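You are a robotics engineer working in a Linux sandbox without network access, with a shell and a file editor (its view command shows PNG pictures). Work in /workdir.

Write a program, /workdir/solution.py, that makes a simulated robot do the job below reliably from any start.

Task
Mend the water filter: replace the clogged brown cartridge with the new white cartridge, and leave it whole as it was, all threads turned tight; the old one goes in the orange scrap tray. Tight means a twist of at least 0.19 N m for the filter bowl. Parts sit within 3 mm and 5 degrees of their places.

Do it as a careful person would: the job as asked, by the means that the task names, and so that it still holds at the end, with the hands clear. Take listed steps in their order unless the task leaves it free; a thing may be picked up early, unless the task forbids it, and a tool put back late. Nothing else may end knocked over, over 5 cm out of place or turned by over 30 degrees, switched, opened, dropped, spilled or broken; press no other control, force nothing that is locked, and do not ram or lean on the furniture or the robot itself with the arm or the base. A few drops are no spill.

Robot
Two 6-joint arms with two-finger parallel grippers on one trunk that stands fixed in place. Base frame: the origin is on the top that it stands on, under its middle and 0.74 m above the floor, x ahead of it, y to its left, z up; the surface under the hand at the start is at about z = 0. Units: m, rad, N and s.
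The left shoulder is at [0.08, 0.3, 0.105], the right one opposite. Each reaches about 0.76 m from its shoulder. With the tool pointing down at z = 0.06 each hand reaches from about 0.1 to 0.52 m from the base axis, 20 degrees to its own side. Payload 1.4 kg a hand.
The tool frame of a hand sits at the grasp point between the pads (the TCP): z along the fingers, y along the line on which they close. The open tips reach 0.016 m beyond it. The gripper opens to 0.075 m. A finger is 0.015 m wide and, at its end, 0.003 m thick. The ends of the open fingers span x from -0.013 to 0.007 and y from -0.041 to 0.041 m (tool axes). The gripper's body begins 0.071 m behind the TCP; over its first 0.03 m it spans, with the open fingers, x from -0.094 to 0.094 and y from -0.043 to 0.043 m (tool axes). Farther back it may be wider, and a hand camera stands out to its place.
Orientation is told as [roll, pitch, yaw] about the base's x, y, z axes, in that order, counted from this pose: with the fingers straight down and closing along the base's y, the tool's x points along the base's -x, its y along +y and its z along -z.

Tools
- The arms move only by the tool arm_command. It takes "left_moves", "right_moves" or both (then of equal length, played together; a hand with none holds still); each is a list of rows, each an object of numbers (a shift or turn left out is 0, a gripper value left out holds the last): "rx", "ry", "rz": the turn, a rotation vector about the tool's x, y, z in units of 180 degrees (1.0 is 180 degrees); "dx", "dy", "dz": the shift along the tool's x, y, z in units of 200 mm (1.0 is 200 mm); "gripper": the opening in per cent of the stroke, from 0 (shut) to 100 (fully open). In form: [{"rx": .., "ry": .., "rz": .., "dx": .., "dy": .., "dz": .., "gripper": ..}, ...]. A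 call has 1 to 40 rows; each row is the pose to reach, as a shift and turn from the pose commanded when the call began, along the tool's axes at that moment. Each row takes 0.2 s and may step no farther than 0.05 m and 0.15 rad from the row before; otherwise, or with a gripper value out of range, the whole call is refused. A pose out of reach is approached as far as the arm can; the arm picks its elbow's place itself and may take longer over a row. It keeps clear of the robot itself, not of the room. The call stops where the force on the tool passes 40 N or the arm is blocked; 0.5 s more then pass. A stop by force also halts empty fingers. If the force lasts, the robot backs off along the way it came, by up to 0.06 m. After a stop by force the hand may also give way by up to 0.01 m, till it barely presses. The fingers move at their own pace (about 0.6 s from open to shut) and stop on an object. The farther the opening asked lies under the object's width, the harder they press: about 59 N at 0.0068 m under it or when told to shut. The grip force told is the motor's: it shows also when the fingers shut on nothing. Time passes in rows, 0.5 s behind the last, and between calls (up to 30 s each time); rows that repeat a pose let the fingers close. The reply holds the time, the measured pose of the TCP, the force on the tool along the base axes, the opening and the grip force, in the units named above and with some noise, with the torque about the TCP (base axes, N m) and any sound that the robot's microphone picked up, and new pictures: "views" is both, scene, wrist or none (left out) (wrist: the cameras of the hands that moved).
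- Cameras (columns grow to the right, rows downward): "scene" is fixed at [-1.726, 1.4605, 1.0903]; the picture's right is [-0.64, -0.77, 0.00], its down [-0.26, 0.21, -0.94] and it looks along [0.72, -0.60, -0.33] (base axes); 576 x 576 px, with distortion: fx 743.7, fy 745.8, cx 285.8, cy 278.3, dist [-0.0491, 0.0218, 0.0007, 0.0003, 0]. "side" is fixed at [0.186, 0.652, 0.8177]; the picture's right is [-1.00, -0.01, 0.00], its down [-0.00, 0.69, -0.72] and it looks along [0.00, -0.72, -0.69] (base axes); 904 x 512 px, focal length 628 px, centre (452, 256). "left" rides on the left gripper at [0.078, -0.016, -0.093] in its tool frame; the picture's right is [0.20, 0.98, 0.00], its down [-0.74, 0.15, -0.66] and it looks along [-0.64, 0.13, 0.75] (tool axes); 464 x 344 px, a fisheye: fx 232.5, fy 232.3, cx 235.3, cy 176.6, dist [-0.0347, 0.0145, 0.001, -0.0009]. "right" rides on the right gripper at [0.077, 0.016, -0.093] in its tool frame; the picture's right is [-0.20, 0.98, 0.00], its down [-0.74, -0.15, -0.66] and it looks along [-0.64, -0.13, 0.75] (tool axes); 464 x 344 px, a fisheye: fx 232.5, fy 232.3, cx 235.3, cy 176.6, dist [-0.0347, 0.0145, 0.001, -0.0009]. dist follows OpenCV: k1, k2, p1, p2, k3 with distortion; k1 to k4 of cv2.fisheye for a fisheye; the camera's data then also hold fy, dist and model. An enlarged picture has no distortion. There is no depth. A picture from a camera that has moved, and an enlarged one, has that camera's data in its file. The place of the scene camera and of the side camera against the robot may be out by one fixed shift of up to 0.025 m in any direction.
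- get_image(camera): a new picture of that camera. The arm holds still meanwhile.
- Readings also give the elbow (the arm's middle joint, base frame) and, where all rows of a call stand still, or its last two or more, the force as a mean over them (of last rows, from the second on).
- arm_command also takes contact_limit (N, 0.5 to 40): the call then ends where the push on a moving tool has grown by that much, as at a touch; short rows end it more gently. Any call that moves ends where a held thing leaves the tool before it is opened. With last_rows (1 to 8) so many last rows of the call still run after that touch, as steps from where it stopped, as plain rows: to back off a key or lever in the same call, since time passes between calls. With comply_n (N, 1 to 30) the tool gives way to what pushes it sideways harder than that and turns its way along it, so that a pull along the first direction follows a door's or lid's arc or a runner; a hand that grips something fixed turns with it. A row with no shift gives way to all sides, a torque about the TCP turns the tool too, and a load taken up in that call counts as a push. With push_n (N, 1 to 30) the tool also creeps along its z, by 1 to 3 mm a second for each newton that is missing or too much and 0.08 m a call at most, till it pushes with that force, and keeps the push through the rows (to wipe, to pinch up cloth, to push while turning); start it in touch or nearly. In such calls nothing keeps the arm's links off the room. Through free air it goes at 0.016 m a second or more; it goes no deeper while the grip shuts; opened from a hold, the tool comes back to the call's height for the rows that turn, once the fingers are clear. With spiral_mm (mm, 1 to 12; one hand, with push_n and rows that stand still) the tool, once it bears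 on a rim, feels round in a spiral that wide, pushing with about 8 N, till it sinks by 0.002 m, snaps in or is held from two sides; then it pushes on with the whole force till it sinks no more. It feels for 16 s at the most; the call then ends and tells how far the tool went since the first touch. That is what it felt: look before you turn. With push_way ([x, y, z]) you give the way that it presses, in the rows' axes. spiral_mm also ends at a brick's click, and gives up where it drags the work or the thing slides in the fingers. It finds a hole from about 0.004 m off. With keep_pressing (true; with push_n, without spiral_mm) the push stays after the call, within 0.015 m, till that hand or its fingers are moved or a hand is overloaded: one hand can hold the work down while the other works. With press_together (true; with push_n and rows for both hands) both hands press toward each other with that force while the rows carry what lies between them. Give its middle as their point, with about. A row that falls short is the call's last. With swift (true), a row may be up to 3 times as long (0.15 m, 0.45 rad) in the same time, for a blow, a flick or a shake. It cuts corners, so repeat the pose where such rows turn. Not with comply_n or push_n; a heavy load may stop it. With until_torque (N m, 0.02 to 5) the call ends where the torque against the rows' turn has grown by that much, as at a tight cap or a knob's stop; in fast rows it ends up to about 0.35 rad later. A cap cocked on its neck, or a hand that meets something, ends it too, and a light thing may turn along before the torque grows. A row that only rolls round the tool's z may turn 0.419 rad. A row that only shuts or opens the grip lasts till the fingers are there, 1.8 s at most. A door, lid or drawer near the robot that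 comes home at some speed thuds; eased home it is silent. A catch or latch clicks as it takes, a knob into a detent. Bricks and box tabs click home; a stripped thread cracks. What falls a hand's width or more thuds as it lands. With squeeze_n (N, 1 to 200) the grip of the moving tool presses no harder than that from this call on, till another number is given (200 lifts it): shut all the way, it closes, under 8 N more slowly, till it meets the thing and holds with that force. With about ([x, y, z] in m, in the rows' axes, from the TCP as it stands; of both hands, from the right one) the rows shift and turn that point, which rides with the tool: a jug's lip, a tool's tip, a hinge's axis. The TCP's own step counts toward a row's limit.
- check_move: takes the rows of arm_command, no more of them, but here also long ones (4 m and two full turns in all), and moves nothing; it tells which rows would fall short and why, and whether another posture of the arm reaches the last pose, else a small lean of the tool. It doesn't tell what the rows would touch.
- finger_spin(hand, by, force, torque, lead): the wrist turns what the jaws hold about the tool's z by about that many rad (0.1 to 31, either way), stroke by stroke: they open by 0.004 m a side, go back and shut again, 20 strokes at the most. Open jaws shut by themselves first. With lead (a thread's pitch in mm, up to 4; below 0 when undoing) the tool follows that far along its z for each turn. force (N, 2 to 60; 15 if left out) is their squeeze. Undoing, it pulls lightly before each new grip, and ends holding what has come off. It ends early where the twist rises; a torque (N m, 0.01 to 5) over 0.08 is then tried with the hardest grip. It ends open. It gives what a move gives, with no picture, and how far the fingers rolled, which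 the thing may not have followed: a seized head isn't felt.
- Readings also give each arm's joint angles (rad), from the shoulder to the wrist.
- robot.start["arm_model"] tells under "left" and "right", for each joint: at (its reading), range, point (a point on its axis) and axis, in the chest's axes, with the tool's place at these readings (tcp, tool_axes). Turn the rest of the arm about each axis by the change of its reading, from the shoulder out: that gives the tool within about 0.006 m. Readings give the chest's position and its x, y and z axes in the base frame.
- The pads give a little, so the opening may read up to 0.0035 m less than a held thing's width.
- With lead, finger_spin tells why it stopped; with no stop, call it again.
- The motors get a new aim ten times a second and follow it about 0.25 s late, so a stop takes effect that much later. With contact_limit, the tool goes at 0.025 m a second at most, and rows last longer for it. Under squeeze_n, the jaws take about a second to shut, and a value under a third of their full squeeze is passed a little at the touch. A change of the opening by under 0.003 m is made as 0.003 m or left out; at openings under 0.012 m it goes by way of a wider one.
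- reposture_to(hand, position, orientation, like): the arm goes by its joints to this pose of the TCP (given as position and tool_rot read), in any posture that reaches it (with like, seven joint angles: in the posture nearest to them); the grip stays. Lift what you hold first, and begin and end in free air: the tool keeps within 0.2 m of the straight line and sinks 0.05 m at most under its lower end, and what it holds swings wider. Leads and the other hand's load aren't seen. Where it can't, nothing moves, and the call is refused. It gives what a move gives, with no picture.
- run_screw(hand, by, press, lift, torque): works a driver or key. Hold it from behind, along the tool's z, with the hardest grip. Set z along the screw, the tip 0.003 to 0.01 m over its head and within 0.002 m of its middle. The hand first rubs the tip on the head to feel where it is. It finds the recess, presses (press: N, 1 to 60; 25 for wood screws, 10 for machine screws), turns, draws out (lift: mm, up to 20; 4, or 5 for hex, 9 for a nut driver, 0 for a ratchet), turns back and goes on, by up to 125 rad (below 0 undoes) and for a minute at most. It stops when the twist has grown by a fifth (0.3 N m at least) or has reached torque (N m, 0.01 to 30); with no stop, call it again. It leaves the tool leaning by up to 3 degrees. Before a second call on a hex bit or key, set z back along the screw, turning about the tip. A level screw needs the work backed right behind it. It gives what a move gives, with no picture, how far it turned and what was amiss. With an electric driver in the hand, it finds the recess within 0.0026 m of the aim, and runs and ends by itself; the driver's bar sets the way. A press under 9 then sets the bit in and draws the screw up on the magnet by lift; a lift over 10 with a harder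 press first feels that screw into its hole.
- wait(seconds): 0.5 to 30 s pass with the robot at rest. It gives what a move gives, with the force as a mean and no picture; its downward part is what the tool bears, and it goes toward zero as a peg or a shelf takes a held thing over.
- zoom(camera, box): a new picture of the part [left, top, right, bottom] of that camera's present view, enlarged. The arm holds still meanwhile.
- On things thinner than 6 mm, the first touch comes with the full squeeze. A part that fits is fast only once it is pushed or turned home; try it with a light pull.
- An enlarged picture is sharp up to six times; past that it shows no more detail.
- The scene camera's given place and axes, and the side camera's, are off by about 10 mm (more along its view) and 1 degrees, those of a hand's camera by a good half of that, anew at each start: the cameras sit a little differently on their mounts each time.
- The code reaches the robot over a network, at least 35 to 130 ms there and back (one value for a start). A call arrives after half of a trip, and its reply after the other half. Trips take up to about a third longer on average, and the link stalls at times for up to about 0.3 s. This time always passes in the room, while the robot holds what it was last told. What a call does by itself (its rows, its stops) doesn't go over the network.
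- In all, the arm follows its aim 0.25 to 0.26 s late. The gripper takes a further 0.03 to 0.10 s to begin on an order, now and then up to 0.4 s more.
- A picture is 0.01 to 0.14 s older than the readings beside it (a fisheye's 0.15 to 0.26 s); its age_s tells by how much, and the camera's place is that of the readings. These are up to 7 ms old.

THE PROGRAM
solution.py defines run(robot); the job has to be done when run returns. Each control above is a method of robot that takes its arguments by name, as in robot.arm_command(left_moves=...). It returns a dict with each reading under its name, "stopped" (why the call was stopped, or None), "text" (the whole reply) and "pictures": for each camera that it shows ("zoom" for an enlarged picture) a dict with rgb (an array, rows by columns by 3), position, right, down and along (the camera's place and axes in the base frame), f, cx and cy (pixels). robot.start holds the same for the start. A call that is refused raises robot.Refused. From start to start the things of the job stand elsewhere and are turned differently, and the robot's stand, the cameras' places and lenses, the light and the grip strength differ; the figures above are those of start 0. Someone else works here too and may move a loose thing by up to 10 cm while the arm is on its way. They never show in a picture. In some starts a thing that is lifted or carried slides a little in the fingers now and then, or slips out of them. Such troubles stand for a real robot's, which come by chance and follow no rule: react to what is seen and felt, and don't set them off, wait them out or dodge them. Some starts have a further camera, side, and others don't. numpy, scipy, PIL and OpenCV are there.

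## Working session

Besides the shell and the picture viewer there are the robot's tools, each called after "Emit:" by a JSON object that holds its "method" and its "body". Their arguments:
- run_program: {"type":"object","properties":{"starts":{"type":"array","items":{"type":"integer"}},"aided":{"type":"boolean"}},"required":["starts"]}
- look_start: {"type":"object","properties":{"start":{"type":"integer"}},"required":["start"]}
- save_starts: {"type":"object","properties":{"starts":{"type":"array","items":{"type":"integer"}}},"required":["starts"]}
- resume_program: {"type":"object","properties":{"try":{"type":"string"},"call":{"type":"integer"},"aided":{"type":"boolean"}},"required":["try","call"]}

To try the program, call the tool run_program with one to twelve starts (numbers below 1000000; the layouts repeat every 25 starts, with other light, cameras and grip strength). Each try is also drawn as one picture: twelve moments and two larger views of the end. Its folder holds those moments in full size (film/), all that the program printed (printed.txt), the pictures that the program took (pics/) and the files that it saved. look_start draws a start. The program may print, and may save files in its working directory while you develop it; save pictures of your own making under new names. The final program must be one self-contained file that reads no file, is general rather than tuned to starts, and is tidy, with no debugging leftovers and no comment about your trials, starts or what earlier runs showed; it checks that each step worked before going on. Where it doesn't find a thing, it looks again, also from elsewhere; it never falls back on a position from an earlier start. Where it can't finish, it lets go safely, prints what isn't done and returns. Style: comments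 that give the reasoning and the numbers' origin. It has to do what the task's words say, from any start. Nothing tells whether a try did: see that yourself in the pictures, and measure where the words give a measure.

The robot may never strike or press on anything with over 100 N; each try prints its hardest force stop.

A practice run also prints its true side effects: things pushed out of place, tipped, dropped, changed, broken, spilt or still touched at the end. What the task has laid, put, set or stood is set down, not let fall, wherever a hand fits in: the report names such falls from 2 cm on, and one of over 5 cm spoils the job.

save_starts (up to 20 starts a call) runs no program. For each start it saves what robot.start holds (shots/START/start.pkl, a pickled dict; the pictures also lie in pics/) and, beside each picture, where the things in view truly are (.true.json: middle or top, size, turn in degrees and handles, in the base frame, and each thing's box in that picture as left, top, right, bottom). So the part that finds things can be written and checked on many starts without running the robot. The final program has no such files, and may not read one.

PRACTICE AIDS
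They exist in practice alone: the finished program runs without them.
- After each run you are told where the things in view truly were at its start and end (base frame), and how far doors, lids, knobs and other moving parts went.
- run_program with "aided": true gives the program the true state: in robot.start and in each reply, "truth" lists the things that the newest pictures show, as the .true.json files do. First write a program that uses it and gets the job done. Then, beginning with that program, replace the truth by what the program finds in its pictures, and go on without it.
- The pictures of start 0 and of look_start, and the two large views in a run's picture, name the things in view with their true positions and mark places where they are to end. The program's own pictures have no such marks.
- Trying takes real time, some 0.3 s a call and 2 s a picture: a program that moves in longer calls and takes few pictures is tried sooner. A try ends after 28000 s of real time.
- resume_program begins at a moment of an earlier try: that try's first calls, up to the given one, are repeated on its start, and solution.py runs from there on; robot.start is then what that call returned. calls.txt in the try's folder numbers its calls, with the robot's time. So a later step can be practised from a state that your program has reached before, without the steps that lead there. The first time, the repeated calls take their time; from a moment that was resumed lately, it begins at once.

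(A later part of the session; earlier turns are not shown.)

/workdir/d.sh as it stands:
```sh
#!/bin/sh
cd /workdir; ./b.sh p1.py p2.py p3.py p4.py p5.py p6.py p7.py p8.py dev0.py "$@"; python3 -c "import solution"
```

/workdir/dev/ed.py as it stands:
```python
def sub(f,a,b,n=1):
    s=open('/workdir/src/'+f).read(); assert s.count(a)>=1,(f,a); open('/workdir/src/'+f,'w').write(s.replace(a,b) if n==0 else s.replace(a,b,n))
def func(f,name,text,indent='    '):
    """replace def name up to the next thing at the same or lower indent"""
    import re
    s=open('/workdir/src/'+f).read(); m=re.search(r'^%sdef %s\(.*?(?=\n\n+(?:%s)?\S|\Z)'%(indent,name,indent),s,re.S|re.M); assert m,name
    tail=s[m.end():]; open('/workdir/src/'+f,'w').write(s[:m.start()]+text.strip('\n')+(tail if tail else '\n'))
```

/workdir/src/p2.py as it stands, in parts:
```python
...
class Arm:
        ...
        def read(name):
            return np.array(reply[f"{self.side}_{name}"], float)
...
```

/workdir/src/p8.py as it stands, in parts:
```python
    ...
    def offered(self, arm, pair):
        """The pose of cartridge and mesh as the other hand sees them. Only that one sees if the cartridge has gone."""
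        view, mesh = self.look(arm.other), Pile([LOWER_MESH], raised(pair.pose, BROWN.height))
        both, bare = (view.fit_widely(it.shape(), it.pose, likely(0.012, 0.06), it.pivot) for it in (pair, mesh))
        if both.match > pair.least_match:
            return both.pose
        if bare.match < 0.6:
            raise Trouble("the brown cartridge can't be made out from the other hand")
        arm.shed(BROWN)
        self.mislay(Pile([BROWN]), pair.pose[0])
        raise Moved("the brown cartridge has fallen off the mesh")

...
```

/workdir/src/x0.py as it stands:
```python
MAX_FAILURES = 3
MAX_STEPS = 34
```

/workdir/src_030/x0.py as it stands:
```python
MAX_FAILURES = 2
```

Emit:
{"method": "resume_program", "body": {"try": "043_start225", "call": 481, "aided": true}}

```text
start 225: the program ran to its end; ended at 838 s after 182 calls; force stops 0; side effects: none; picture: runs/049_start225/film.png
truly, at the start (base frame, m): white cartridge middle [0.204, -0.325, 0.016], turned 175.0 degrees; mesh screen middle [0.165, -0.17, 0.076], turned -90.0 degrees; resin cartridge middle [0.165, -0.17, 0.093], turned -90.0 degrees; mesh screen middle [0.165, -0.17, 0.111], turned -90.0 degrees; carbon cartridge middle [0.165, -0.17, 0.128], turned -90.0 degrees; top strainer middle [0.165, -0.17, 0.146], turned -90.0 degrees; filter bowl middle [0.165, -0.17, 0.107], turned -90.0 degrees; clogged brown cartridge middle [0.165, -0.17, 0.058], turned -90.0 degrees; orange scrap tray top [0.141, -0.47, 0.004], turned -70.0 degrees; filter leaflet middle [0.425, -0.291, 0.133], turned -81.0 degrees; orange scrap tray middle [0.141, -0.47, 0.014], turned -70.0 degrees
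truly, at the end (base frame, m): white cartridge middle [0.165, -0.17, 0.058], turned -97.0 degrees; mesh screen middle [0.166, -0.169, 0.076], turned -89.0 degrees; resin cartridge middle [0.413, 0.164, 0.016], turned -34.0 degrees; mesh screen middle [0.413, 0.164, 0.034], turned -34.0 degrees; carbon cartridge middle [0.414, 0.163, 0.051], turned -35.0 degrees; top strainer middle [0.414, 0.163, 0.069], turned -35.0 degrees; filter bowl middle [0.299, 0.047, 0.073], turned -38.0 degrees; clogged brown cartridge middle [0.138, -0.471, 0.02], turned -64.0 degrees; orange scrap tray top [0.141, -0.47, 0.004], turned -70.0 degrees; filter leaflet middle [0.425, -0.291, 0.133], turned -81.0 degrees; orange scrap tray middle [0.141, -0.47, 0.014], turned -70.0 degrees
Planning anew: the brown cartridge has fallen off the mesh.
```

```bash
cd /workdir && grep -v "^ *[0-9]* *[0-9.]* *\. \|NOTE\|recover" runs/049_start225/dev.txt | sed 's/tray([^)]*)//; s/resi([^)]*)//; s/carb([^)]*)//; s/top ([^)]*)//; s/bowl([^)]*)//; s/mesh(41[^)]*)//' | tr -s ' ' | cut -c1-170 | awk '!/LOOK/ || NR%4==0' | head -150
```

```text
 457 0.0 STEP ['bas', 'bow', 'res+upp+car+str', 'whi'] ['bro+low', None]
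 457 0.0 > pull_apart left
 462 621.4 fit 0.61 L0.31 at [156.2 -17.4 344.8] moved [-0.2 -1.9 0.5] lean [0.6 57.3] <- fit
 462 621.4 fit 0.62 L0.31 at [156.3 -18.5 346.2] moved [-0.0 -3.1 1.9] lean [0.6 57.3] <- fit
 466 627.5 fit 0.37 L0.44 at [161.2 -29.4 338.5] moved [5.0 -12.0 -6.2] lean [0.4 57.2] <- fit_widely
 466 627.5 fit 0.39 L0.44 at [163.4 -13.7 345.5] moved [-10.8 3.7 0.8] lean [1.8 57.2] <- fit_widely
 466 627.5 fit 0.39 L0.44 at [163.6 -12.2 346.1] moved [7.4 -12.9 1.4] lean [1.5 57.2] <- fit_widely
 466 627.5 fit 0.39 L0.44 at [163.4 -13.3 345.8] moved [7.2 4.1 -17.0] lean [1.8 57.2] <- fit_widely
 466 627.5 fit 0.39 L0.44 at [161.2 -29.0 338.5] moved [23.0 -11.6 -6.3] lean [0.7 57.2] <- fit_widely
 466 627.5 fit 0.38 L0.44 at [163.2 -20.4 341.9] moved [7.0 15.0 -2.9] lean [0.8 57.1] <- fit_widely
 466 627.5 fit 0.45 L0.44 at [158.4 -17.7 327.1] moved [2.2 -0.4 0.3] lean [-0.1 57.2] <- fit_widely
 466 627.5 fit 0.73 L0.26 at [164.1 10.6 346.3] moved [7.6 3.0 1.0] lean [2.2 57.2] <- fit_widely
 466 627.5 ! TROUBLE the brown cartridge has fallen off the mesh
 466 627.5 > withdraw right
 469 630.7 > seek brown cartridge
 491 669.5 STEP ['bas', 'bow', 'res+upp+car+str', 'whi', 'bro'] ['low', None]
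 491 669.5 > stack left white cartridge -1.3493
 494 676.1 LOOK l whit(154 71 16 t0) brow(239 293 16 t180) mesh(152 85 75 t1)
 494 676.1 fit 0.82 L0.22 at [149.2 78.2 69.3] moved [0.3 -0.5 -0.9] lean [1.2 -0.2] <- fit
 494 676.1 fit 0.85 L0.22 at [149.4 77.6 68.7] moved [0.5 -1.2 -1.6] lean [1.0 0.5] <- fit
 494 676.1 fit 0.90 L0.17 at [152.0 62.3 2.5] moved [2.3 -12.3 2.5] lean [-0.3 1.9] <- fit_widely
 494 676.1 > centre left white cartridge 0.0700 0.0030
 496 677.5 fit 0.86 L0.22 at [152.8 62.5 71.8] moved [0.1 -0.4 -0.4] lean [-0.5 2.5] <- fit
 496 677.5 fit 0.84 L0.22 at [153.0 62.2 71.4] moved [0.2 -0.7 -0.8] lean [-0.7 3.1] <- fit
 496 677.5 fit 0.90 L0.23 at [152.1 61.2 2.1] moved [0.1 -1.1 -0.4] lean [-0.2 2.1] <- follow
 496 677.5 > centre left white cartridge 0.0460 0.0020
 498 679.2 fit 0.79 L0.22 at [148.7 61.4 48.4] moved [0.0 0.1 -0.1] lean [-0.3 2.3] <- fit
 498 679.2 fit 0.78 L0.22 at [148.8 61.1 48.1] moved [0.1 -0.3 -0.4] lean [-0.4 2.8] <- fit
 498 679.2 fit 0.75 L0.18 at [150.9 61.8 1.9] moved [-1.1 0.6 -0.2] lean [-0.2 2.4] <- follow
 500 680.4 fit 0.81 L0.22 at [150.4 63.2 48.1] moved [0.1 -0.0 -0.1] lean [-0.2 2.7] <- fit
 500 680.4 fit 0.77 L0.22 at [150.5 63.0 47.9] moved [0.1 -0.2 -0.3] lean [-0.3 2.9] <- fit
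 500 680.4 fit 0.71 L0.18 at [151.5 62.7 3.5] moved [0.6 0.9 1.6] lean [-0.1 2.3] <- follow
 500 680.4 > centre left white cartridge 0.0370 0.0010
 502 681.7 fit 0.79 L0.22 at [152.3 65.5 40.6] moved [0.0 -0.2 -0.1] lean [0.2 2.4] <- fit
 502 681.7 fit 0.80 L0.22 at [152.3 65.5 40.5] moved [0.0 -0.2 -0.1] lean [0.1 2.4] <- fit
 502 681.7 fit 0.87 L0.17 at [151.6 63.2 4.5] moved [0.0 0.5 1.0] lean [0.1 2.1] <- follow
 504 682.9 fit 0.77 L0.22 at [151.1 65.8 39.1] moved [0.0 0.1 0.0] lean [0.4 1.6] <- fit
 504 682.9 fit 0.78 L0.22 at [151.1 65.8 39.0] moved [0.0 0.1 0.0] lean [0.4 1.6] <- fit
 504 682.9 fit 0.81 L0.17 at [150.6 63.3 4.3] moved [-1.0 0.1 -0.3] lean [0.3 2.0] <- follow
 506 684.1 fit 0.78 L0.22 at [151.2 64.5 40.7] moved [0.1 -0.1 -0.1] lean [0.2 1.6] <- fit
 506 684.1 fit 0.78 L0.22 at [151.2 64.5 40.7] moved [0.1 -0.1 -0.1] lean [0.2 1.5] <- fit
 506 684.1 fit 0.87 L0.17 at [150.8 62.9 4.9] moved [0.2 -0.3 0.7] lean [0.5 1.8] <- follow
 506 684.1 > seat left white cartridge 0.0250 
 507 686.8 > press left 
 518 696.0 OFFSET [0.2 1.9 -3.6]
 518 696.0 > withdraw left
 522 700.6 fit 0.82 L0.38 at [152.0 64.6 2.7] moved [0.9 -3.3 2.7] lean [0.0 1.5] <- fit_widely
 522 700.6 STEP ['bas', 'bow', 'res+upp+car+str', 'whi+low', 'bro'] [None, None]
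 522 700.6 > take brown cartridge bro left h0.012/t25 0.6037
 526 706.5 fit 0.67 L0.29 at [240.9 294.2 8.6] moved [-1.2 -1.3 8.6] lean [-2.0 -1.4] <- fit_widely
 526 706.5 fit 0.63 L0.29 at [241.1 294.4 8.5] moved [-19.0 -1.1 8.5] lean [-1.5 -1.6] <- fit_widely
 526 706.5 fit 0.68 L0.29 at [241.2 294.5 8.4] moved [-0.9 -19.0 8.4] lean [-2.3 -1.4] <- fit_widely
 526 706.5 fit 0.66 L0.29 at [240.3 293.7 9.2] moved [-1.8 -1.8 -8.8] lean [-1.3 -1.3] <- fit_widely
 526 706.5 fit 0.56 L0.29 at [245.3 299.1 4.7] moved [21.2 3.6 4.7] lean [-4.1 -2.4] <- fit_widely
 526 706.5 fit 0.51 L0.28 at [244.3 297.5 6.3] moved [2.2 20.0 6.3] lean [0.2 -0.7] <- fit_widely
 526 706.5 fit 0.43 L0.29 at [258.2 309.5 -14.9] moved [16.1 14.0 3.1] lean [0.6 0.5] <- fit_widely
 526 706.5 > close_in left brown cartridge 0.0574
 528 707.9 LOOK l whit(154 72 16 t0) brow(239 293 16 t180) mesh(154 72 34 t0) 
 528 707.9 fit 0.64 L0.29 at [241.0 293.6 8.5] moved [-0.2 -0.9 0.1] lean [-2.3 -1.7] <- follow
 530 709.7 fit 0.61 L0.28 at [240.4 293.1 8.0] moved [-0.6 -0.5 -0.5] lean [-2.4 -1.9] <- follow
 532 711.0 LOOK l whit(154 72 16 t0) brow(239 293 16 t180) mesh(154 72 34 t0) 
 532 711.0 fit 0.65 L0.27 at [240.3 292.7 9.0] moved [-0.0 -0.4 1.1] lean [-2.6 -2.1] <- follow
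 534 712.2 fit 0.74 L0.27 at [240.3 293.1 9.6] moved [-0.0 0.5 0.6] lean [-1.6 -1.5] <- follow
 536 714.2 LOOK l whit(154 72 16 t0) brow(240 292 17 t180) mesh(154 72 34 t0) 
 536 714.2 fit 0.75 L0.19 at [241.0 292.6 10.2] moved [0.7 -0.5 0.6] lean [-1.3 -1.2] <- follow
 538 717.6 > parting brown cartridge bro 
 538 717.6 fit 0.12 L0.29 at [241.0 292.1 8.8] moved [-0.0 -0.6 -1.4] lean [-1.2 -1.2] <- fit
 538 717.6 fit 0.78 L0.19 at [239.4 292.7 54.5] moved [-0.1 -0.2 -0.0] lean [-1.1 -1.0] <- fit
 538 717.6 < parting bro
 538 717.6 STEP ['bas', 'bow', 'res+upp+car+str', 'whi+low'] ['bro', None]
 538 717.6 > set_aside left
 541 729.1 fit 0.76 L0.19 at [210.4 195.4 44.8] moved [-0.0 -0.1 -0.1] lean [-0.5 0.7] <- fit
 541 729.1 fit 0.71 L0.20 at [211.0 192.3 43.1] moved [0.6 -3.2 -1.8] lean [-1.0 3.8] <- fit
 542 730.6 > lower left 0.0600
 552 738.9 < lower 0.0242
 553 738.9 fit 0.72 L0.19 at [206.8 191.7 9.2] moved [-0.1 0.2 -0.0] lean [0.0 0.9] <- fit
 553 738.9 fit 0.73 L0.19 at [206.8 191.7 9.2] moved [-0.1 0.3 0.0] lean [0.0 0.8] <- fit
 553 738.9 > withdraw left
 557 743.8 fit 0.65 L0.29 at [207.1 191.8 9.2] moved [0.3 0.2 9.2] lean [-2.0 1.7] <- fit_widely
 557 743.8 fit 0.36 L0.28 at [206.2 192.6 4.1] moved [-18.6 0.9 4.1] lean [2.8 -1.6] <- fit_widely
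 557 743.8 fit 0.53 L0.29 at [208.2 188.8 7.5] moved [1.4 -20.8 7.5] lean [-0.0 2.1] <- fit_widely
 557 743.8 fit 0.69 L0.28 at [206.8 192.7 9.8] moved [0.0 1.1 -8.2] lean [-1.8 1.1] <- fit_widely
 557 743.8 fit 0.69 L0.28 at [207.1 191.9 9.2] moved [18.3 0.2 9.2] lean [-2.3 1.5] <- fit_widely
 557 743.8 fit 0.67 L0.28 at [207.1 191.8 9.2] moved [0.3 18.2 9.2] lean [-2.1 1.4] <- fit_widely
 557 743.8 fit 0.49 L0.29 at [210.9 181.1 2.4] moved [4.1 -10.6 20.4] lean [-1.6 4.7] <- fit_widely
 557 743.8 STEP ['bas', 'bow', 'res+upp+car+str', 'whi+low', 'bro'] [None, None]
 557 743.8 > take brown cartridge bro right h0.012/t25 1.1325
 563 758.4 LOOK r whit(154 72 16 t0) brow(205 196 16 t180) mesh(154 72 34 t0) 
 563 758.4 fit 0.57 L0.28 at [212.2 219.5 8.9] moved [9.2 24.5 8.9] lean [-1.9 -4.5] <- fit_widely
 563 758.4 fit 0.47 L0.27 at [204.6 206.2 10.5] moved [-16.4 11.1 10.5] lean [3.6 1.7] <- fit_widely
 563 758.4 fit 0.56 L0.28 at [212.2 219.2 8.8] moved [9.2 6.1 8.8] lean [-4.8 -3.6] <- fit_widely
 563 758.4 fit 0.70 L0.28 at [207.8 208.4 15.1] moved [4.8 13.4 -2.9] lean [-3.9 -1.3] <- fit_widely
 563 758.4 fit 0.73 L0.28 at [208.3 209.1 14.7] moved [23.3 14.1 14.7] lean [-4.5 -1.5] <- fit_widely
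 563 758.4 fit 0.21 L0.29 at [211.6 162.9 8.5] moved [8.6 -14.2 8.5] lean [-1.1 -0.9] <- fit_widely
 563 758.4 fit 0.25 L0.29 at [222.6 191.8 -18.3] moved [19.6 -3.2 -0.3] lean [-0.5 0.2] <- fit_widely
 563 758.4 > close_in right brown cartridge 0.0574
 565 759.9 fit 0.64 L0.28 at [207.9 208.5 15.4] moved [-0.4 -0.6 0.7] lean [-4.7 -1.7] <- follow
 567 761.1 fit 0.68 L0.28 at [209.9 207.9 15.4] moved [2.1 -0.6 0.0] lean [-4.8 -1.6] <- follow
 569 762.9 fit 0.74 L0.27 at [209.7 208.8 15.1] moved [-0.2 0.9 -0.4] lean [-4.6 -1.4] <- follow
 571 764.1 fit 0.75 L0.28 at [206.4 208.0 14.4] moved [-3.3 -0.8 -0.7] lean [-4.6 -1.2] <- follow
 573 765.3 fit 0.69 L0.27 at [206.4 207.9 15.2] moved [0.0 -0.0 0.8] lean [-4.5 -1.3] <- follow
 575 766.9 fit 0.81 L0.27 at [207.3 206.8 14.9] moved [0.9 -1.2 -0.3] lean [-4.2 -1.1] <- follow
 577 768.1 fit 0.77 L0.27 at [207.6 206.5 14.7] moved [0.2 -0.3 -0.2] lean [-4.2 -1.1] <- follow
 579 769.3 fit 0.81 L0.26 at [207.4 206.1 15.7] moved [-0.2 -0.4 1.0] lean [-4.1 -1.1] <- follow
 581 770.5 fit 0.82 L0.27 at [205.6 207.0 15.7] moved [-1.8 0.9 0.0] lean [-3.9 -1.1] <- follow
 583 772.5 fit 0.71 L0.19 at [206.3 206.7 15.6] moved [0.8 -0.3 -0.1] lean [-4.0 -1.2] <- follow
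 585 775.9 > parting brown cartridge bro 
 585 775.9 fit 0.17 L0.29 at [205.8 204.7 13.7] moved [-0.5 -2.0 -1.9] lean [-4.0 -1.3] <- fit
 585 775.9 fit 0.80 L0.19 at [200.7 206.2 58.7] moved [0.2 0.2 -0.1] lean [-3.8 -1.2] <- fit
 585 775.9 < parting bro
 585 775.9 STEP ['bas', 'bow', 'res+upp+car+str', 'whi+low'] [None, 'bro']
 585 775.9 > scrap right -1.7334
 588 787.2 LOOK r whit(154 72 16 t0) mesh(154 72 34 t0) brow(135 -486 57 t179) 
 588 787.2 fit 0.82 L0.19 at [123.4 -489.9 51.5] moved [-0.0 0.1 0.1] lean [3.5 1.0] <- fit
 588 787.2 fit 0.84 L0.19 at [123.5 -489.8 51.6] moved [0.0 0.2 0.1] lean [3.5 0.9] <- fit
 588 787.2 fit 0.77 L0.26 at [123.6 -479.7 -1.6] moved [1.0 16.7 -1.6] lean [3.2 1.2] <- fit_widely
 590 788.7 LOOK r whit(154 72 16 t0) mesh(154 72 34 t0) brow(136 -473 59 t179) 
 590 788.7 fit 0.80 L0.19 at [125.9 -476.7 53.0] moved [-0.0 -0.0 -0.0] lean [3.2 1.1] <- fit
 590 788.7 fit 0.81 L0.19 at [125.9 -476.7 53.0] moved [0.0 -0.0 -0.0] lean [3.2 1.0] <- fit
 590 788.7 fit 0.90 L0.27 at [125.5 -477.3 -0.5] moved [1.9 2.4 1.1] lean [3.3 1.5] <- follow
 592 790.3 LOOK r whit(154 72 16 t0) brow(138 -472 31 t179) mesh(154 72 34 t0) 
 592 790.3 fit 0.79 L0.19 at [127.8 -475.3 25.4] moved [0.2 0.1 0.0] lean [3.3 1.4] <- fit
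 592 790.3 fit 0.80 L0.19 at [127.8 -475.3 25.5] moved [0.2 0.1 0.0] lean [3.3 1.4] <- fit
 592 790.3 fit 0.89 L0.25 at [128.1 -477.5 0.7] moved [2.6 -0.2 1.2] lean [3.3 1.7] <- follow
 592 790.3 > lower right 0.0350
 597 794.7 < lower 0.0110
 597 794.7 > withdraw right 0.0660
 600 798.8 STEP ['bas', 'bow', 'res+upp+car+str', 'whi+low'] [None, None]
 600 798.8 > take white cartridge whi+low right h0.033/t10 1.3261
 604 807.2 fit 0.81 L0.38 at [154.0 85.1 4.1] moved [2.0 16.5 4.1] lean [-1.7 -1.1] <- fit_widely
 604 807.2 > close_in right white cartridge 0.0416
 606 808.6 LOOK r whit(154 72 16 t0) brow(138 -471 20 t180) mesh(154 72 34 t0) 
 606 808.6 fit 0.86 L0.37 at [157.1 84.3 4.2] moved [3.1 -0.8 0.1] lean [-1.9 -1.1] <- follow
 608 810.2 fit 0.83 L0.37 at [157.6 83.2 3.8] moved [0.5 -1.1 -0.4] lean [-2.0 -1.1] <- follow
 610 811.8 LOOK r whit(154 72 16 t0) brow(138 -471 20 t180) mesh(154 72 34 t0) 
 610 811.8 fit 0.86 L0.37 at [155.9 83.4 3.9] moved [-1.8 0.2 0.1] lean [-2.3 -1.1] <- follow
 612 813.0 fit 0.86 L0.37 at [155.0 83.5 4.9] moved [-0.9 0.1 1.0] lean [-2.4 -1.1] <- follow
 614 814.2 LOOK r whit(154 72 16 t0) brow(138 -471 20 t180) mesh(154 72 34 t0) 
 614 814.2 fit 0.88 L0.37 at [155.3 83.7 5.1] moved [0.4 0.3 0.2] lean [-2.4 -1.3] <- follow
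 616 815.4 fit 0.90 L0.37 at [155.5 83.3 4.8] moved [0.2 -0.5 -0.4] lean [-2.4 -1.3] <- follow
 618 816.6 LOOK r whit(154 72 16 t0) brow(138 -471 20 t180) mesh(154 72 34 t0) 
 618 816.6 fit 0.82 L0.37 at [156.5 83.7 5.1] moved [1.0 0.5 0.3] lean [-2.3 -1.4] <- follow
 620 818.4 fit 0.85 L0.32 at [156.7 84.3 5.3] moved [0.2 0.6 0.2] lean [-2.3 -1.3] <- follow
 622 821.8 LOOK r brow(138 -471 20 t180) whit(152 72 59 t0) mesh(152 72 77 t0)
 622 821.8 > parting white cartridge whi+low 
 622 821.8 fit 0.33 L0.38 at [157.2 88.1 7.6] moved [0.5 3.8 2.3] lean [-2.0 -1.0] <- fit
 622 821.8 fit 0.85 L0.32 at [153.5 82.9 48.9] moved [-0.3 -0.7 0.4] lean [-2.0 -0.5] <- fit
 622 821.8 fit 0.89 L0.23 at [153.0 83.4 73.3] moved [0.0 0.3 -0.2] lean [-2.2 -1.2] <- fit
 622 821.8 fit 0.39 L0.19 at [158.7 88.1 11.2] moved [2.0 3.8 5.9] lean [-2.3 1.8] <- fit
 622 821.8 < parting whi+low
```

```bash
cd /workdir && python3 - <<'E'
exec(open('dev/ed.py').read())
sub('p8.py','''        if both.match > pair.least_match:
''','''        if both.match > 0.56:  # a true fit gives over 0.65, one on a bare mesh up to 0.45
''')
E
printf 'MAX_FAILURES = 3\nMAX_STEPS = 34\n' > src/x0.py; ./d.sh x0.py; awk 'length>120' src/p*.py; cp -r src src_050
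```

```text
(no output)
```

Emit:
{"method": "run_program", "body": {"starts": [237,238,239,240,241,242,243,244,245,246,247,248], "aided": true}}

```text
start 237: the program ran to its end; ended at 853 s after 647 calls; force stops 0; side effects: none; picture: runs/050_start237/film.png
truly, at the start (base frame, m): white cartridge middle [0.097, -0.019, 0.016], turned 41.0 degrees; mesh screen middle [0.165, 0.13, 0.076], turned -90.0 degrees; resin cartridge middle [0.165, 0.13, 0.093], turned -90.0 degrees; mesh screen middle [0.165, 0.13, 0.111], turned -90.0 degrees; carbon cartridge middle [0.165, 0.13, 0.128], turned -90.0 degrees; top strainer middle [0.165, 0.13, 0.146], turned -90.0 degrees; filter bowl middle [0.165, 0.13, 0.107], turned -90.0 degrees; clogged brown cartridge middle [0.165, 0.13, 0.058], turned -90.0 degrees; orange scrap tray top [0.289, -0.13, 0.004], turned -75.0 degrees; filter leaflet middle [0.511, 0.112, 0.133], turned -90.0 degrees; orange scrap tray middle [0.289, -0.13, 0.014], turned -75.0 degrees
truly, at the end (base frame, m): white cartridge middle [0.164, 0.13, 0.058], turned 174.0 degrees; mesh screen middle [0.165, 0.129, 0.076], turned 120.0 degrees; resin cartridge middle [0.165, 0.129, 0.093], turned -86.0 degrees; mesh screen middle [0.165, 0.129, 0.111], turned -86.0 degrees; carbon cartridge middle [0.165, 0.129, 0.128], turned -87.0 degrees; top strainer middle [0.165, 0.129, 0.146], turned -87.0 degrees; filter bowl middle [0.165, 0.13, 0.107], turned 44.0 degrees; clogged brown cartridge middle [0.289, -0.13, 0.02], turned 63.0 degrees; orange scrap tray top [0.289, -0.13, 0.004], turned -75.0 degrees
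The filter is whole and tight. The brown cartridge is in the tray.

start 238: the program ran to its end; ended at 1082 s after 920 calls; force stops 0; side effects: none; picture: runs/050_start238/film.png
truly, at the start (base frame, m): white cartridge middle [0.016, -0.158, 0.016], turned 136.0 degrees; mesh screen middle [0.165, 0.03, 0.076], turned -90.0 degrees; resin cartridge middle [0.165, 0.03, 0.093], turned -90.0 degrees; mesh screen middle [0.165, 0.03, 0.111], turned -90.0 degrees; carbon cartridge middle [0.165, 0.03, 0.128], turned -90.0 degrees; top strainer middle [0.165, 0.03, 0.146], turned -90.0 degrees; filter bowl middle [0.165, 0.03, 0.107], turned -90.0 degrees; clogged brown cartridge middle [0.165, 0.03, 0.058], turned -90.0 degrees; orange scrap tray top [0.197, -0.236, 0.004], turned -114.0 degrees; orange scrap tray middle [0.197, -0.236, 0.014], turned -114.0 degrees; filter leaflet middle [0.449, -0.014, 0.133], turned -96.0 degrees
truly, at the end (base frame, m): white cartridge middle [0.134, 0.145, 0.016], turned 20.0 degrees; mesh screen middle [0.133, 0.145, 0.034], turned -179.0 degrees; resin cartridge middle [0.214, 0.181, 0.027], turned 59.0 degrees; mesh screen middle [0.218, 0.185, 0.01], turned 58.0 degrees; carbon cartridge middle [0.201, 0.279, 0.026], turned -17.0 degrees; top strainer middle [0.204, 0.297, 0.027], turned -15.0 degrees; filter bowl middle [0.261, 0.254, 0.073], turned 153.0 degrees; clogged brown cartridge middle [0.195, -0.236, 0.02], turned 5.0 degrees; orange scrap tray top [0.197, -0.236, 0.004], turned -114.0 degrees; orange scrap tray middle [0.197, -0.236, 0.014], turned -114.0 degrees
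Trying again: the resin cartridge didn't come up.
Planning anew: the bowl was lost from sight.
Trying again: the filter can't be made out.
Planning anew: the filter was lost from sight.
Planning anew: the filter was lost from sight.
Trying again: the filter can't be made out.
Trying again: the filter can't be made out.
Trying again: the filter can't be made out.
Trying again: the right arm was stopped on its way: stopped in row 5 (right hand): the held thing left the tool; the commanded pose is now the measured one.
Trying again: the filter can't be made out.
Trying again: the filter can't be made out.
Not done, since the job takes too many steps: the filter lacks the bowl.

start 239: the program ran to its end; ended at 1150 s after 895 calls; force stops 0; side effects: none; picture: runs/050_start239/film.png
truly, at the start (base frame, m): white cartridge middle [0.233, -0.359, 0.016], turned 84.0 degrees; mesh screen middle [0.165, -0.17, 0.076], turned -90.0 degrees; resin cartridge middle [0.165, -0.17, 0.093], turned -90.0 degrees; mesh screen middle [0.165, -0.17, 0.111], turned -90.0 degrees; carbon cartridge middle [0.165, -0.17, 0.128], turned -90.0 degrees; top strainer middle [0.165, -0.17, 0.146], turned -90.0 degrees; filter bowl middle [0.165, -0.17, 0.107], turned -90.0 degrees; clogged brown cartridge middle [0.165, -0.17, 0.058], turned -90.0 degrees; orange scrap tray top [0.083, -0.521, 0.004], turned -91.0 degrees; filter leaflet middle [0.42, -0.194, 0.133], turned -78.0 degrees; orange scrap tray middle [0.083, -0.521, 0.014], turned -91.0 degrees
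truly, at the end (base frame, m): 
The filter is whole and tight. The brown cartridge is in the tray.

start 240: the program ran to its end; ended at 894 s after 691 calls; force stops 0; side effects: none; picture: runs/050_start240/film.png
truly, at the start (base frame, m): white cartridge middle [0.022, 0.156, 0.016], turned 152.0 degrees; mesh screen middle [0.165, 0.13, 0.076], turned -90.0 degrees; resin cartridge middle [0.165, 0.13, 0.093], turned -90.0 degrees; mesh screen middle [0.165, 0.13, 0.111], turned -90.0 degrees; carbon cartridge middle [0.165, 0.13, 0.128], turned -90.0 degrees; top strainer middle [0.165, 0.13, 0.146], turned -90.0 degrees; filter bowl middle [0.165, 0.13, 0.107], turned -90.0 degrees; clogged brown cartridge middle [0.165, 0.13, 0.058], turned -90.0 degrees; filter leaflet middle [0.417, 0.25, 0.133], turned -97.0 degrees; orange scrap tray middle [0.173, -0.121, 0.014], turned 160.0 degrees
truly, at the end (base frame, m): 
Planning anew: the white cartridge stands 0.017 m from where it was seen.
The filter is whole and tight. The brown cartridge is in the tray.

start 241: the program ran to its end; ended at 1152 s after 931 calls; force stops 0; side effects: none; picture: runs/050_start241/film.png
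truly, at the start (base frame, m): white cartridge middle [0.06, -0.147, 0.016], turned -34.0 degrees; mesh screen middle [0.165, -0.07, 0.076], turned -90.0 degrees; resin cartridge middle [0.165, -0.07, 0.093], turned -90.0 degrees; mesh screen middle [0.165, -0.07, 0.111], turned -90.0 degrees; carbon cartridge middle [0.165, -0.07, 0.128], turned -90.0 degrees; top strainer middle [0.165, -0.07, 0.146], turned -90.0 degrees; filter bowl middle [0.165, -0.07, 0.107], turned -90.0 degrees; clogged brown cartridge middle [0.165, -0.07, 0.058], turned -90.0 degrees; orange scrap tray top [0.204, -0.241, 0.004], turned -71.0 degrees; orange scrap tray middle [0.204, -0.241, 0.014], turned -71.0 degrees; filter leaflet middle [0.452, -0.164, 0.133], turned -102.0 degrees
truly, at the end (base frame, m): white cartridge middle [0.166, -0.07, 0.058], turned 10.0 degrees; mesh screen middle [0.165, -0.07, 0.076], turned -89.0 degrees; resin cartridge middle [0.166, -0.071, 0.093], turned -89.0 degrees; mesh screen middle [0.166, -0.071, 0.111], turned -89.0 degrees; carbon cartridge middle [0.165, -0.07, 0.128], turned -90.0 degrees; top strainer middle [0.165, -0.07, 0.146], turned -90.0 degrees; filter bowl middle [0.165, -0.07, 0.107], turned -27.0 degrees; clogged brown cartridge middle [0.198, -0.247, 0.02], turned 1.0 degrees; orange scrap tray top [0.204, -0.241, 0.004], turned -71.0 degrees; orange scrap tray middle [0.204, -0.241, 0.014], turned -71.0 degrees; filter leaflet middle [0.452, -0.164, 0.133], turned -102.0 degrees
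The filter is whole and tight. The brown cartridge is in the tray.

start 242: the program ran to its end; ended at 1117 s after 866 calls; force stops 0; side effects: none; picture: runs/050_start242/film.png
truly, at the start (base frame, m): white cartridge middle [0.018, -0.152, 0.016], turned 46.0 degrees; mesh screen middle [0.165, -0.07, 0.076], turned -90.0 degrees; resin cartridge middle [0.165, -0.07, 0.093], turned -90.0 degrees; mesh screen middle [0.165, -0.07, 0.111], turned -90.0 degrees; carbon cartridge middle [0.165, -0.07, 0.128], turned -90.0 degrees; top strainer middle [0.165, -0.07, 0.146], turned -90.0 degrees; filter bowl middle [0.165, -0.07, 0.107], turned -90.0 degrees; clogged brown cartridge middle [0.165, -0.07, 0.058], turned -90.0 degrees; orange scrap tray top [0.287, -0.374, 0.004], turned -82.0 degrees; orange scrap tray middle [0.287, -0.374, 0.014], turned -82.0 degrees; filter leaflet middle [0.4, -0.07, 0.133], turned -86.0 degrees
truly, at the end (base frame, m): white cartridge middle [0.165, -0.07, 0.058], turned -147.0 degrees; mesh screen middle [0.166, -0.071, 0.076], turned -92.0 degrees; resin cartridge middle [0.166, -0.07, 0.093], turned -93.0 degrees; mesh screen middle [0.166, -0.07, 0.111], turned -93.0 degrees; carbon cartridge middle [0.166, -0.07, 0.128], turned -110.0 degrees; top strainer middle [0.166, -0.07, 0.146], turned -110.0 degrees; filter bowl middle [0.165, -0.07, 0.107], turned -64.0 degrees; clogged brown cartridge middle [0.289, -0.373, 0.02], turned 39.0 degrees; orange scrap tray middle [0.287, -0.374, 0.014], turned -82.0 degrees
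Planning anew: the scrap tray stands 0.026 m from where it was seen.
The filter is whole and tight. The brown cartridge is in the tray.

start 243: the program ran to its end; ended at 1022 s after 785 calls; force stops 0; side effects: none; picture: runs/050_start243/film.png
truly, at the start (base frame, m): white cartridge middle [0.0, -0.151, 0.016], turned 143.0 degrees; mesh screen middle [0.165, 0.03, 0.076], turned -90.0 degrees; resin cartridge middle [0.165, 0.03, 0.093], turned -90.0 degrees; mesh screen middle [0.165, 0.03, 0.111], turned -90.0 degrees; carbon cartridge middle [0.165, 0.03, 0.128], turned -90.0 degrees; top strainer middle [0.165, 0.03, 0.146], turned -90.0 degrees; filter bowl middle [0.165, 0.03, 0.107], turned -90.0 degrees; clogged brown cartridge middle [0.165, 0.03, 0.058], turned -90.0 degrees; orange scrap tray top [0.259, -0.26, 0.004], turned -57.0 degrees; orange scrap tray middle [0.259, -0.26, 0.014], turned -57.0 degrees; filter leaflet middle [0.424, 0.112, 0.133], turned -74.0 degrees
truly, at the end (base frame, m): white cartridge middle [0.165, 0.03, 0.058], turned 112.0 degrees; mesh screen middle [0.164, 0.03, 0.076], turned -40.0 degrees; resin cartridge middle [0.164, 0.03, 0.093], turned -44.0 degrees; mesh screen middle [0.164, 0.03, 0.111], turned -44.0 degrees; carbon cartridge middle [0.164, 0.03, 0.128], turned -45.0 degrees; top strainer middle [0.164, 0.03, 0.146], turned -45.0 degrees; filter bowl middle [0.165, 0.03, 0.107], turned 65.0 degrees; clogged brown cartridge middle [0.259, -0.262, 0.02], turned -21.0 degrees; orange scrap tray top [0.259, -0.26, 0.004], turned -57.0 degrees; orange scrap tray middle [0.259, -0.26, 0.014], turned -57.0 degrees; filter leaflet middle [0.424, 0.112, 0.133], turned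 -74.0 degrees
The filter is whole and tight. The brown cartridge is in the tray.

start 244: the program ran to its end; ended at 1054 s after 889 calls; force stops 0; side effects: none; picture: runs/050_start244/film.png
truly, at the start (base frame, m): white cartridge middle [0.024, 0.098, 0.016], turned 114.0 degrees; mesh screen middle [0.165, 0.23, 0.076], turned -90.0 degrees; resin cartridge middle [0.165, 0.229, 0.093], turned -91.0 degrees; mesh screen middle [0.166, 0.229, 0.111], turned -91.0 degrees; carbon cartridge middle [0.166, 0.228, 0.128], turned -94.0 degrees; top strainer middle [0.166, 0.229, 0.146], turned -93.0 degrees; filter bowl middle [0.165, 0.23, 0.107], turned -87.0 degrees; clogged brown cartridge middle [0.165, 0.23, 0.058], turned -90.0 degrees; orange scrap tray top [0.159, -0.108, 0.004], turned -93.0 degrees; filter leaflet middle [0.393, 0.096, 0.133], turned -103.0 degrees; orange scrap tray middle [0.159, -0.108, 0.014], turned -93.0 degrees
truly, at the end (base frame, m): white cartridge middle [0.166, 0.23, 0.058], turned -161.0 degrees; mesh screen middle [0.165, 0.23, 0.076], turned -89.0 degrees; resin cartridge middle [0.165, 0.23, 0.093], turned -101.0 degrees; mesh screen middle [0.165, 0.23, 0.111], turned -101.0 degrees; carbon cartridge middle [0.165, 0.229, 0.128], turned -103.0 degrees; top strainer middle [0.165, 0.23, 0.146], turned -102.0 degrees; filter bowl middle [0.165, 0.23, 0.107], turned -18.0 degrees; clogged brown cartridge middle [0.159, -0.105, 0.02], turned 149.0 degrees; orange scrap tray top [0.159, -0.108, 0.004], turned -93.0 degrees; filter leaflet middle [0.393, 0.096, 0.133], turned -103.0 degrees
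The filter is whole and tight. The brown cartridge is in the tray.

start 245: the program ran to its end; ended at 1052 s after 816 calls; force stops 0; side effects: none; picture: runs/050_start245/film.png
truly, at the start (base frame, m): white cartridge middle [0.07, 0.098, 0.016], turned -46.0 degrees; mesh screen middle [0.165, 0.23, 0.076], turned -90.0 degrees; resin cartridge middle [0.165, 0.229, 0.093], turned -91.0 degrees; mesh screen middle [0.166, 0.229, 0.111], turned -91.0 degrees; carbon cartridge middle [0.166, 0.228, 0.128], turned -94.0 degrees; top strainer middle [0.166, 0.229, 0.146], turned -93.0 degrees; filter bowl middle [0.165, 0.23, 0.107], turned -87.0 degrees; clogged brown cartridge middle [0.165, 0.23, 0.058], turned -90.0 degrees; orange scrap tray top [0.224, -0.088, 0.004], turned -78.0 degrees; filter leaflet middle [0.407, 0.329, 0.133], turned -88.0 degrees; orange scrap tray middle [0.224, -0.088, 0.014], turned -78.0 degrees
truly, at the end (base frame, m): 
The filter is whole and tight. The brown cartridge is in the tray.

start 246: the program ran to its end; ended at 1024 s after 876 calls; force stops 0; side effects: none; picture: runs/050_start246/film.png
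truly, at the start (base frame, m): white cartridge middle [0.003, 0.109, 0.016], turned 177.0 degrees; mesh screen middle [0.165, 0.13, 0.076], turned -90.0 degrees; resin cartridge middle [0.165, 0.13, 0.093], turned -90.0 degrees; mesh screen middle [0.165, 0.13, 0.111], turned -90.0 degrees; carbon cartridge middle [0.165, 0.13, 0.128], turned -90.0 degrees; top strainer middle [0.165, 0.13, 0.146], turned -90.0 degrees; filter bowl middle [0.165, 0.13, 0.107], turned -90.0 degrees; clogged brown cartridge middle [0.165, 0.13, 0.058], turned -90.0 degrees; filter leaflet middle [0.44, 0.24, 0.133], turned -90.0 degrees; orange scrap tray middle [0.17, -0.137, 0.014], turned -108.0 degrees
truly, at the end (base frame, m): white cartridge middle [0.165, 0.13, 0.058], turned -124.0 degrees; mesh screen middle [0.165, 0.13, 0.076], turned -93.0 degrees; resin cartridge middle [0.166, 0.131, 0.093], turned -93.0 degrees; mesh screen middle [0.166, 0.131, 0.111], turned -93.0 degrees; carbon cartridge middle [0.167, 0.131, 0.128], turned -93.0 degrees; top strainer middle [0.167, 0.131, 0.146], turned -93.0 degrees; filter bowl middle [0.165, 0.13, 0.107], turned -77.0 degrees; clogged brown cartridge middle [0.175, -0.133, 0.02], turned 75.0 degrees; filter leaflet middle [0.44, 0.24, 0.133], turned -90.0 degrees
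Planning anew: the filter stands 0.026 m from where it was seen.
Planning anew: the filter stands 0.025 m from where it was seen.
The filter is whole and tight. The brown cartridge is in the tray.

start 247: the program ran to its end; ended at 978 s after 848 calls; force stops 0; side effects: none; picture: runs/050_start247/film.png
truly, at the start (base frame, m): white cartridge middle [0.135, 0.022, 0.016], turned -40.0 degrees; mesh screen middle [0.165, 0.23, 0.076], turned -90.0 degrees; resin cartridge middle [0.165, 0.229, 0.093], turned -91.0 degrees; mesh screen middle [0.166, 0.229, 0.111], turned -91.0 degrees; carbon cartridge middle [0.166, 0.228, 0.128], turned -94.0 degrees; top strainer middle [0.166, 0.229, 0.146], turned -93.0 degrees; filter bowl middle [0.165, 0.23, 0.107], turned -87.0 degrees; clogged brown cartridge middle [0.165, 0.23, 0.058], turned -90.0 degrees; orange scrap tray top [0.177, -0.11, 0.004], turned -101.0 degrees; filter leaflet middle [0.429, 0.198, 0.133], turned -99.0 degrees; orange scrap tray middle [0.177, -0.11, 0.014], turned -101.0 degrees
truly, at the end (base frame, m): 
The filter is whole and tight. The brown cartridge is in the tray.

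start 248: the program ran to its end; ended at 873 s after 610 calls; force stops 0; side effects: none; picture: runs/050_start248/film.png
truly, at the start (base frame, m): white cartridge middle [0.093, -0.054, 0.016], turned -71.0 degrees; mesh screen middle [0.165, 0.13, 0.076], turned -90.0 degrees; resin cartridge middle [0.165, 0.13, 0.093], turned -90.0 degrees; mesh screen middle [0.165, 0.13, 0.111], turned -90.0 degrees; carbon cartridge middle [0.165, 0.13, 0.128], turned -90.0 degrees; top strainer middle [0.165, 0.13, 0.146], turned -90.0 degrees; filter bowl middle [0.165, 0.13, 0.107], turned -90.0 degrees; clogged brown cartridge middle [0.165, 0.13, 0.058], turned -90.0 degrees; orange scrap tray top [0.278, -0.145, 0.004], turned -125.0 degrees; filter leaflet middle [0.454, 0.199, 0.133], turned -107.0 degrees; orange scrap tray middle [0.278, -0.145, 0.014], turned -125.0 degrees
truly, at the end (base frame, m): white cartridge middle [0.165, 0.129, 0.058], turned -130.0 degrees; mesh screen middle [0.164, 0.129, 0.076], turned -99.0 degrees; resin cartridge middle [0.164, 0.128, 0.093], turned -85.0 degrees; mesh screen middle [0.164, 0.128, 0.111], turned -85.0 degrees; carbon cartridge middle [0.164, 0.129, 0.128], turned -83.0 degrees; top strainer middle [0.164, 0.129, 0.146], turned -83.0 degrees; filter bowl middle [0.165, 0.13, 0.107], turned 31.0 degrees; clogged brown cartridge middle [0.28, -0.144, 0.02], turned 73.0 degrees; orange scrap tray top [0.278, -0.145, 0.004], turned -125.0 degrees; filter leaflet middle [0.454, 0.199, 0.133], turned -107.0 degrees; orange scrap tray middle [0.278, -0.145, 0.014], turned -125.0 degrees
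Planning anew: the scrap tray stands 0.025 m from where it was seen.
The filter is whole and tight. The brown cartridge is in the tray.
```

```bash
cd /workdir; grep -E "STEP|> (take|set_aside|pull_apart|scrap|stack|seek|lose)|< parting|TROUBLE|NOTE|OFFSET" runs/050_start238/dev.txt | tr -s ' ' | cut -c1-170 | head -90
```

```text
 87 157.3 STEP ['bas+bro+low+res+upp+car+str+bow', 'whi'] [None, None]
 222 348.2 STEP ['bas+bro+low+res+upp+car+str+bow', 'whi'] [None, None]
 222 348.2 > take filter bow left h0.070/t37 -1.2149
 242 364.5 < parting bow
 257 375.8 STEP ['bas+bro+low+res+upp+car+str', 'whi'] ['bow', None]
 257 375.8 > set_aside left
 281 397.3 STEP ['bas+bro+low+res+upp+car+str', 'whi', 'bow'] [None, None]
 281 397.3 > take filter res+upp+car+str left h0.016/t30 -1.2252
 305 419.2 < parting res+upp+car+str
 305 419.2 STEP ['bas+bro+low', 'whi', 'bow'] ['res+upp+car+str', None]
 305 419.2 > set_aside left
 327 443.0 STEP ['bas+bro+low', 'whi', 'bow', 'res+upp+car+str'] [None, None]
 327 443.0 > take white cartridge whi right h0.012/t-15 2.7267
 350 473.5 < parting whi
 350 473.5 STEP ['bas+bro+low', 'bow', 'res+upp+car+str'] [None, 'whi']
 350 473.5 > set_aside right
 374 509.4 STEP ['bas+bro+low', 'bow', 'res+upp+car+str', 'whi'] [None, None]
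 374 509.4 > take filter bro+low left h0.033/t10 -1.2299
 402 542.6 < parting bro+low
 402 542.6 STEP ['bas', 'bow', 'res+upp+car+str', 'whi'] ['bro+low', None]
 402 542.6 > pull_apart left
 443 578.4 STEP ['bas', 'bow', 'res+upp+car+str', 'whi'] ['low', 'bro']
 443 578.4 > scrap right -0.2182
 463 602.5 STEP ['bas', 'bow', 'res+upp+car+str', 'whi'] ['low', None]
 463 602.5 > stack left white cartridge -0.5303
 496 633.3 OFFSET [0.8 0.5 -3.7]
 500 636.8 STEP ['bas', 'bow', 'res+upp+car+str', 'whi+low'] [None, None]
 500 636.8 > take white cartridge whi+low left h0.033/t10 -0.5356
 518 650.4 < parting whi+low
 518 650.4 STEP ['bas', 'bow', 'res+upp+car+str'] ['whi+low', None]
 518 650.4 > stack left filter -1.2219
 539 666.4 OFFSET [-1.7 0.2 1.0]
 543 670.1 STEP ['bas+whi+low', 'bow', 'res+upp+car+str'] [None, None]
 543 670.1 > take resin cartridge res+upp+car+str left h0.016/t30 0.0345
 567 692.9 < parting None
 578 701.4 ! TROUBLE the resin cartridge didn't come up
 581 706.1 STEP ['bas+whi+low', 'bow', 'res+upp+car+str'] [None, None]
 581 706.1 > take resin cartridge res+upp+car+str left h0.016/t30 -0.7547
 597 720.6 < parting res+upp+car+str
 597 720.6 STEP ['bas+whi+low', 'bow'] ['res+upp+car+str', None]
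 597 720.6 > stack left filter -1.2385
 610 735.4 OFFSET [9.0 3.8 5.8]
 630 748.8 OFFSET [-0.1 0.2 1.0]
 632 750.8 NOTE None ['heard: thud']
 634 753.7 STEP ['bas+whi+low+res+upp+car+str', 'bow'] [None, None]
 634 753.7 > take bowl bow right h0.058/t52 0.7499
 651 779.3 ! TROUBLE the bowl was lost from sight
 651 779.3 ! TROUBLE the bowl was lost from sight
 654 783.4 STEP ['bas+whi+low+res+upp+car+str', 'bow'] [None, None]
 654 783.4 > take bowl bow right h0.058/t52 0.7450
 676 799.2 < parting bow
 676 799.2 STEP ['bas+whi+low+res+upp+car+str'] [None, 'bow']
 676 799.2 > stack right filter 1.2804
 679 804.3 ! TROUBLE the filter can't be made out
 679 804.3 STEP ['bas+whi+low+res+upp+car+str'] [None, 'bow']
 679 804.3 > stack right filter 1.7516
 684 810.1 ! TROUBLE the filter was lost from sight
 684 810.1 ! TROUBLE the filter was lost from sight
 684 810.1 STEP ['bas+whi+low+res+upp+car+str'] [None, 'bow']
 684 810.1 > stack right filter 1.7077
 695 818.6 ! TROUBLE the filter was lost from sight
 695 818.6 ! TROUBLE the filter was lost from sight
 695 818.6 STEP ['bas+whi+low+res+upp+car+str'] [None, 'bow']
 695 818.6 > stack right filter 1.6945
 698 820.8 ! TROUBLE the filter can't be made out
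 698 820.8 STEP ['bas+whi+low+res+upp+car+str'] [None, 'bow']
 698 820.8 > set_aside right
 712 837.1 STEP ['bas+whi+low+res+upp+car+str', 'bow'] [None, None]
 712 837.1 > take bowl bow left h0.070/t37 0.2115
 740 869.2 < parting bow
 740 869.2 STEP ['bas+whi+low+res+upp+car+str'] ['bow', None]
 740 869.2 > stack left filter -1.1735
 743 873.1 ! TROUBLE the filter can't be made out
 743 873.1 STEP ['bas+whi+low+res+upp+car+str'] ['bow', None]
 743 873.1 > stack left filter -0.7023
 746 877.0 ! TROUBLE the filter can't be made out
 746 877.0 STEP ['bas+whi+low+res+upp+car+str'] ['bow', None]
 746 877.0 > set_aside left
 769 899.8 STEP ['bas+whi+low+res+upp+car+str', 'bow'] [None, None]
 769 899.8 > take bowl bow right h0.058/t52 0.9027
 792 928.1 < parting bow
 792 928.1 STEP ['bas+whi+low+res+upp+car+str'] [None, 'bow']
 792 928.1 > stack right filter 0.9091
 794 931.2 NOTE stopped in row 5 (right hand): the held thing left the tool; the commanded pose is now the measured one ['stopped in row 5 (right hand): the held thing le
 794 931.2 ! TROUBLE the right arm was stopped on its way: stopped in row 5 (right hand): the held thing left the tool; the commanded pose is now the measured one
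 794 931.2 > lose right
 797 934.3 > seek bowl
 819 973.2 STEP ['bas+whi+low+res+upp+car+str', 'bow'] [None, None]
 819 973.2 > take bowl bow right h0.058/t52 1.6974
 848 1002.5 < parting bow
```

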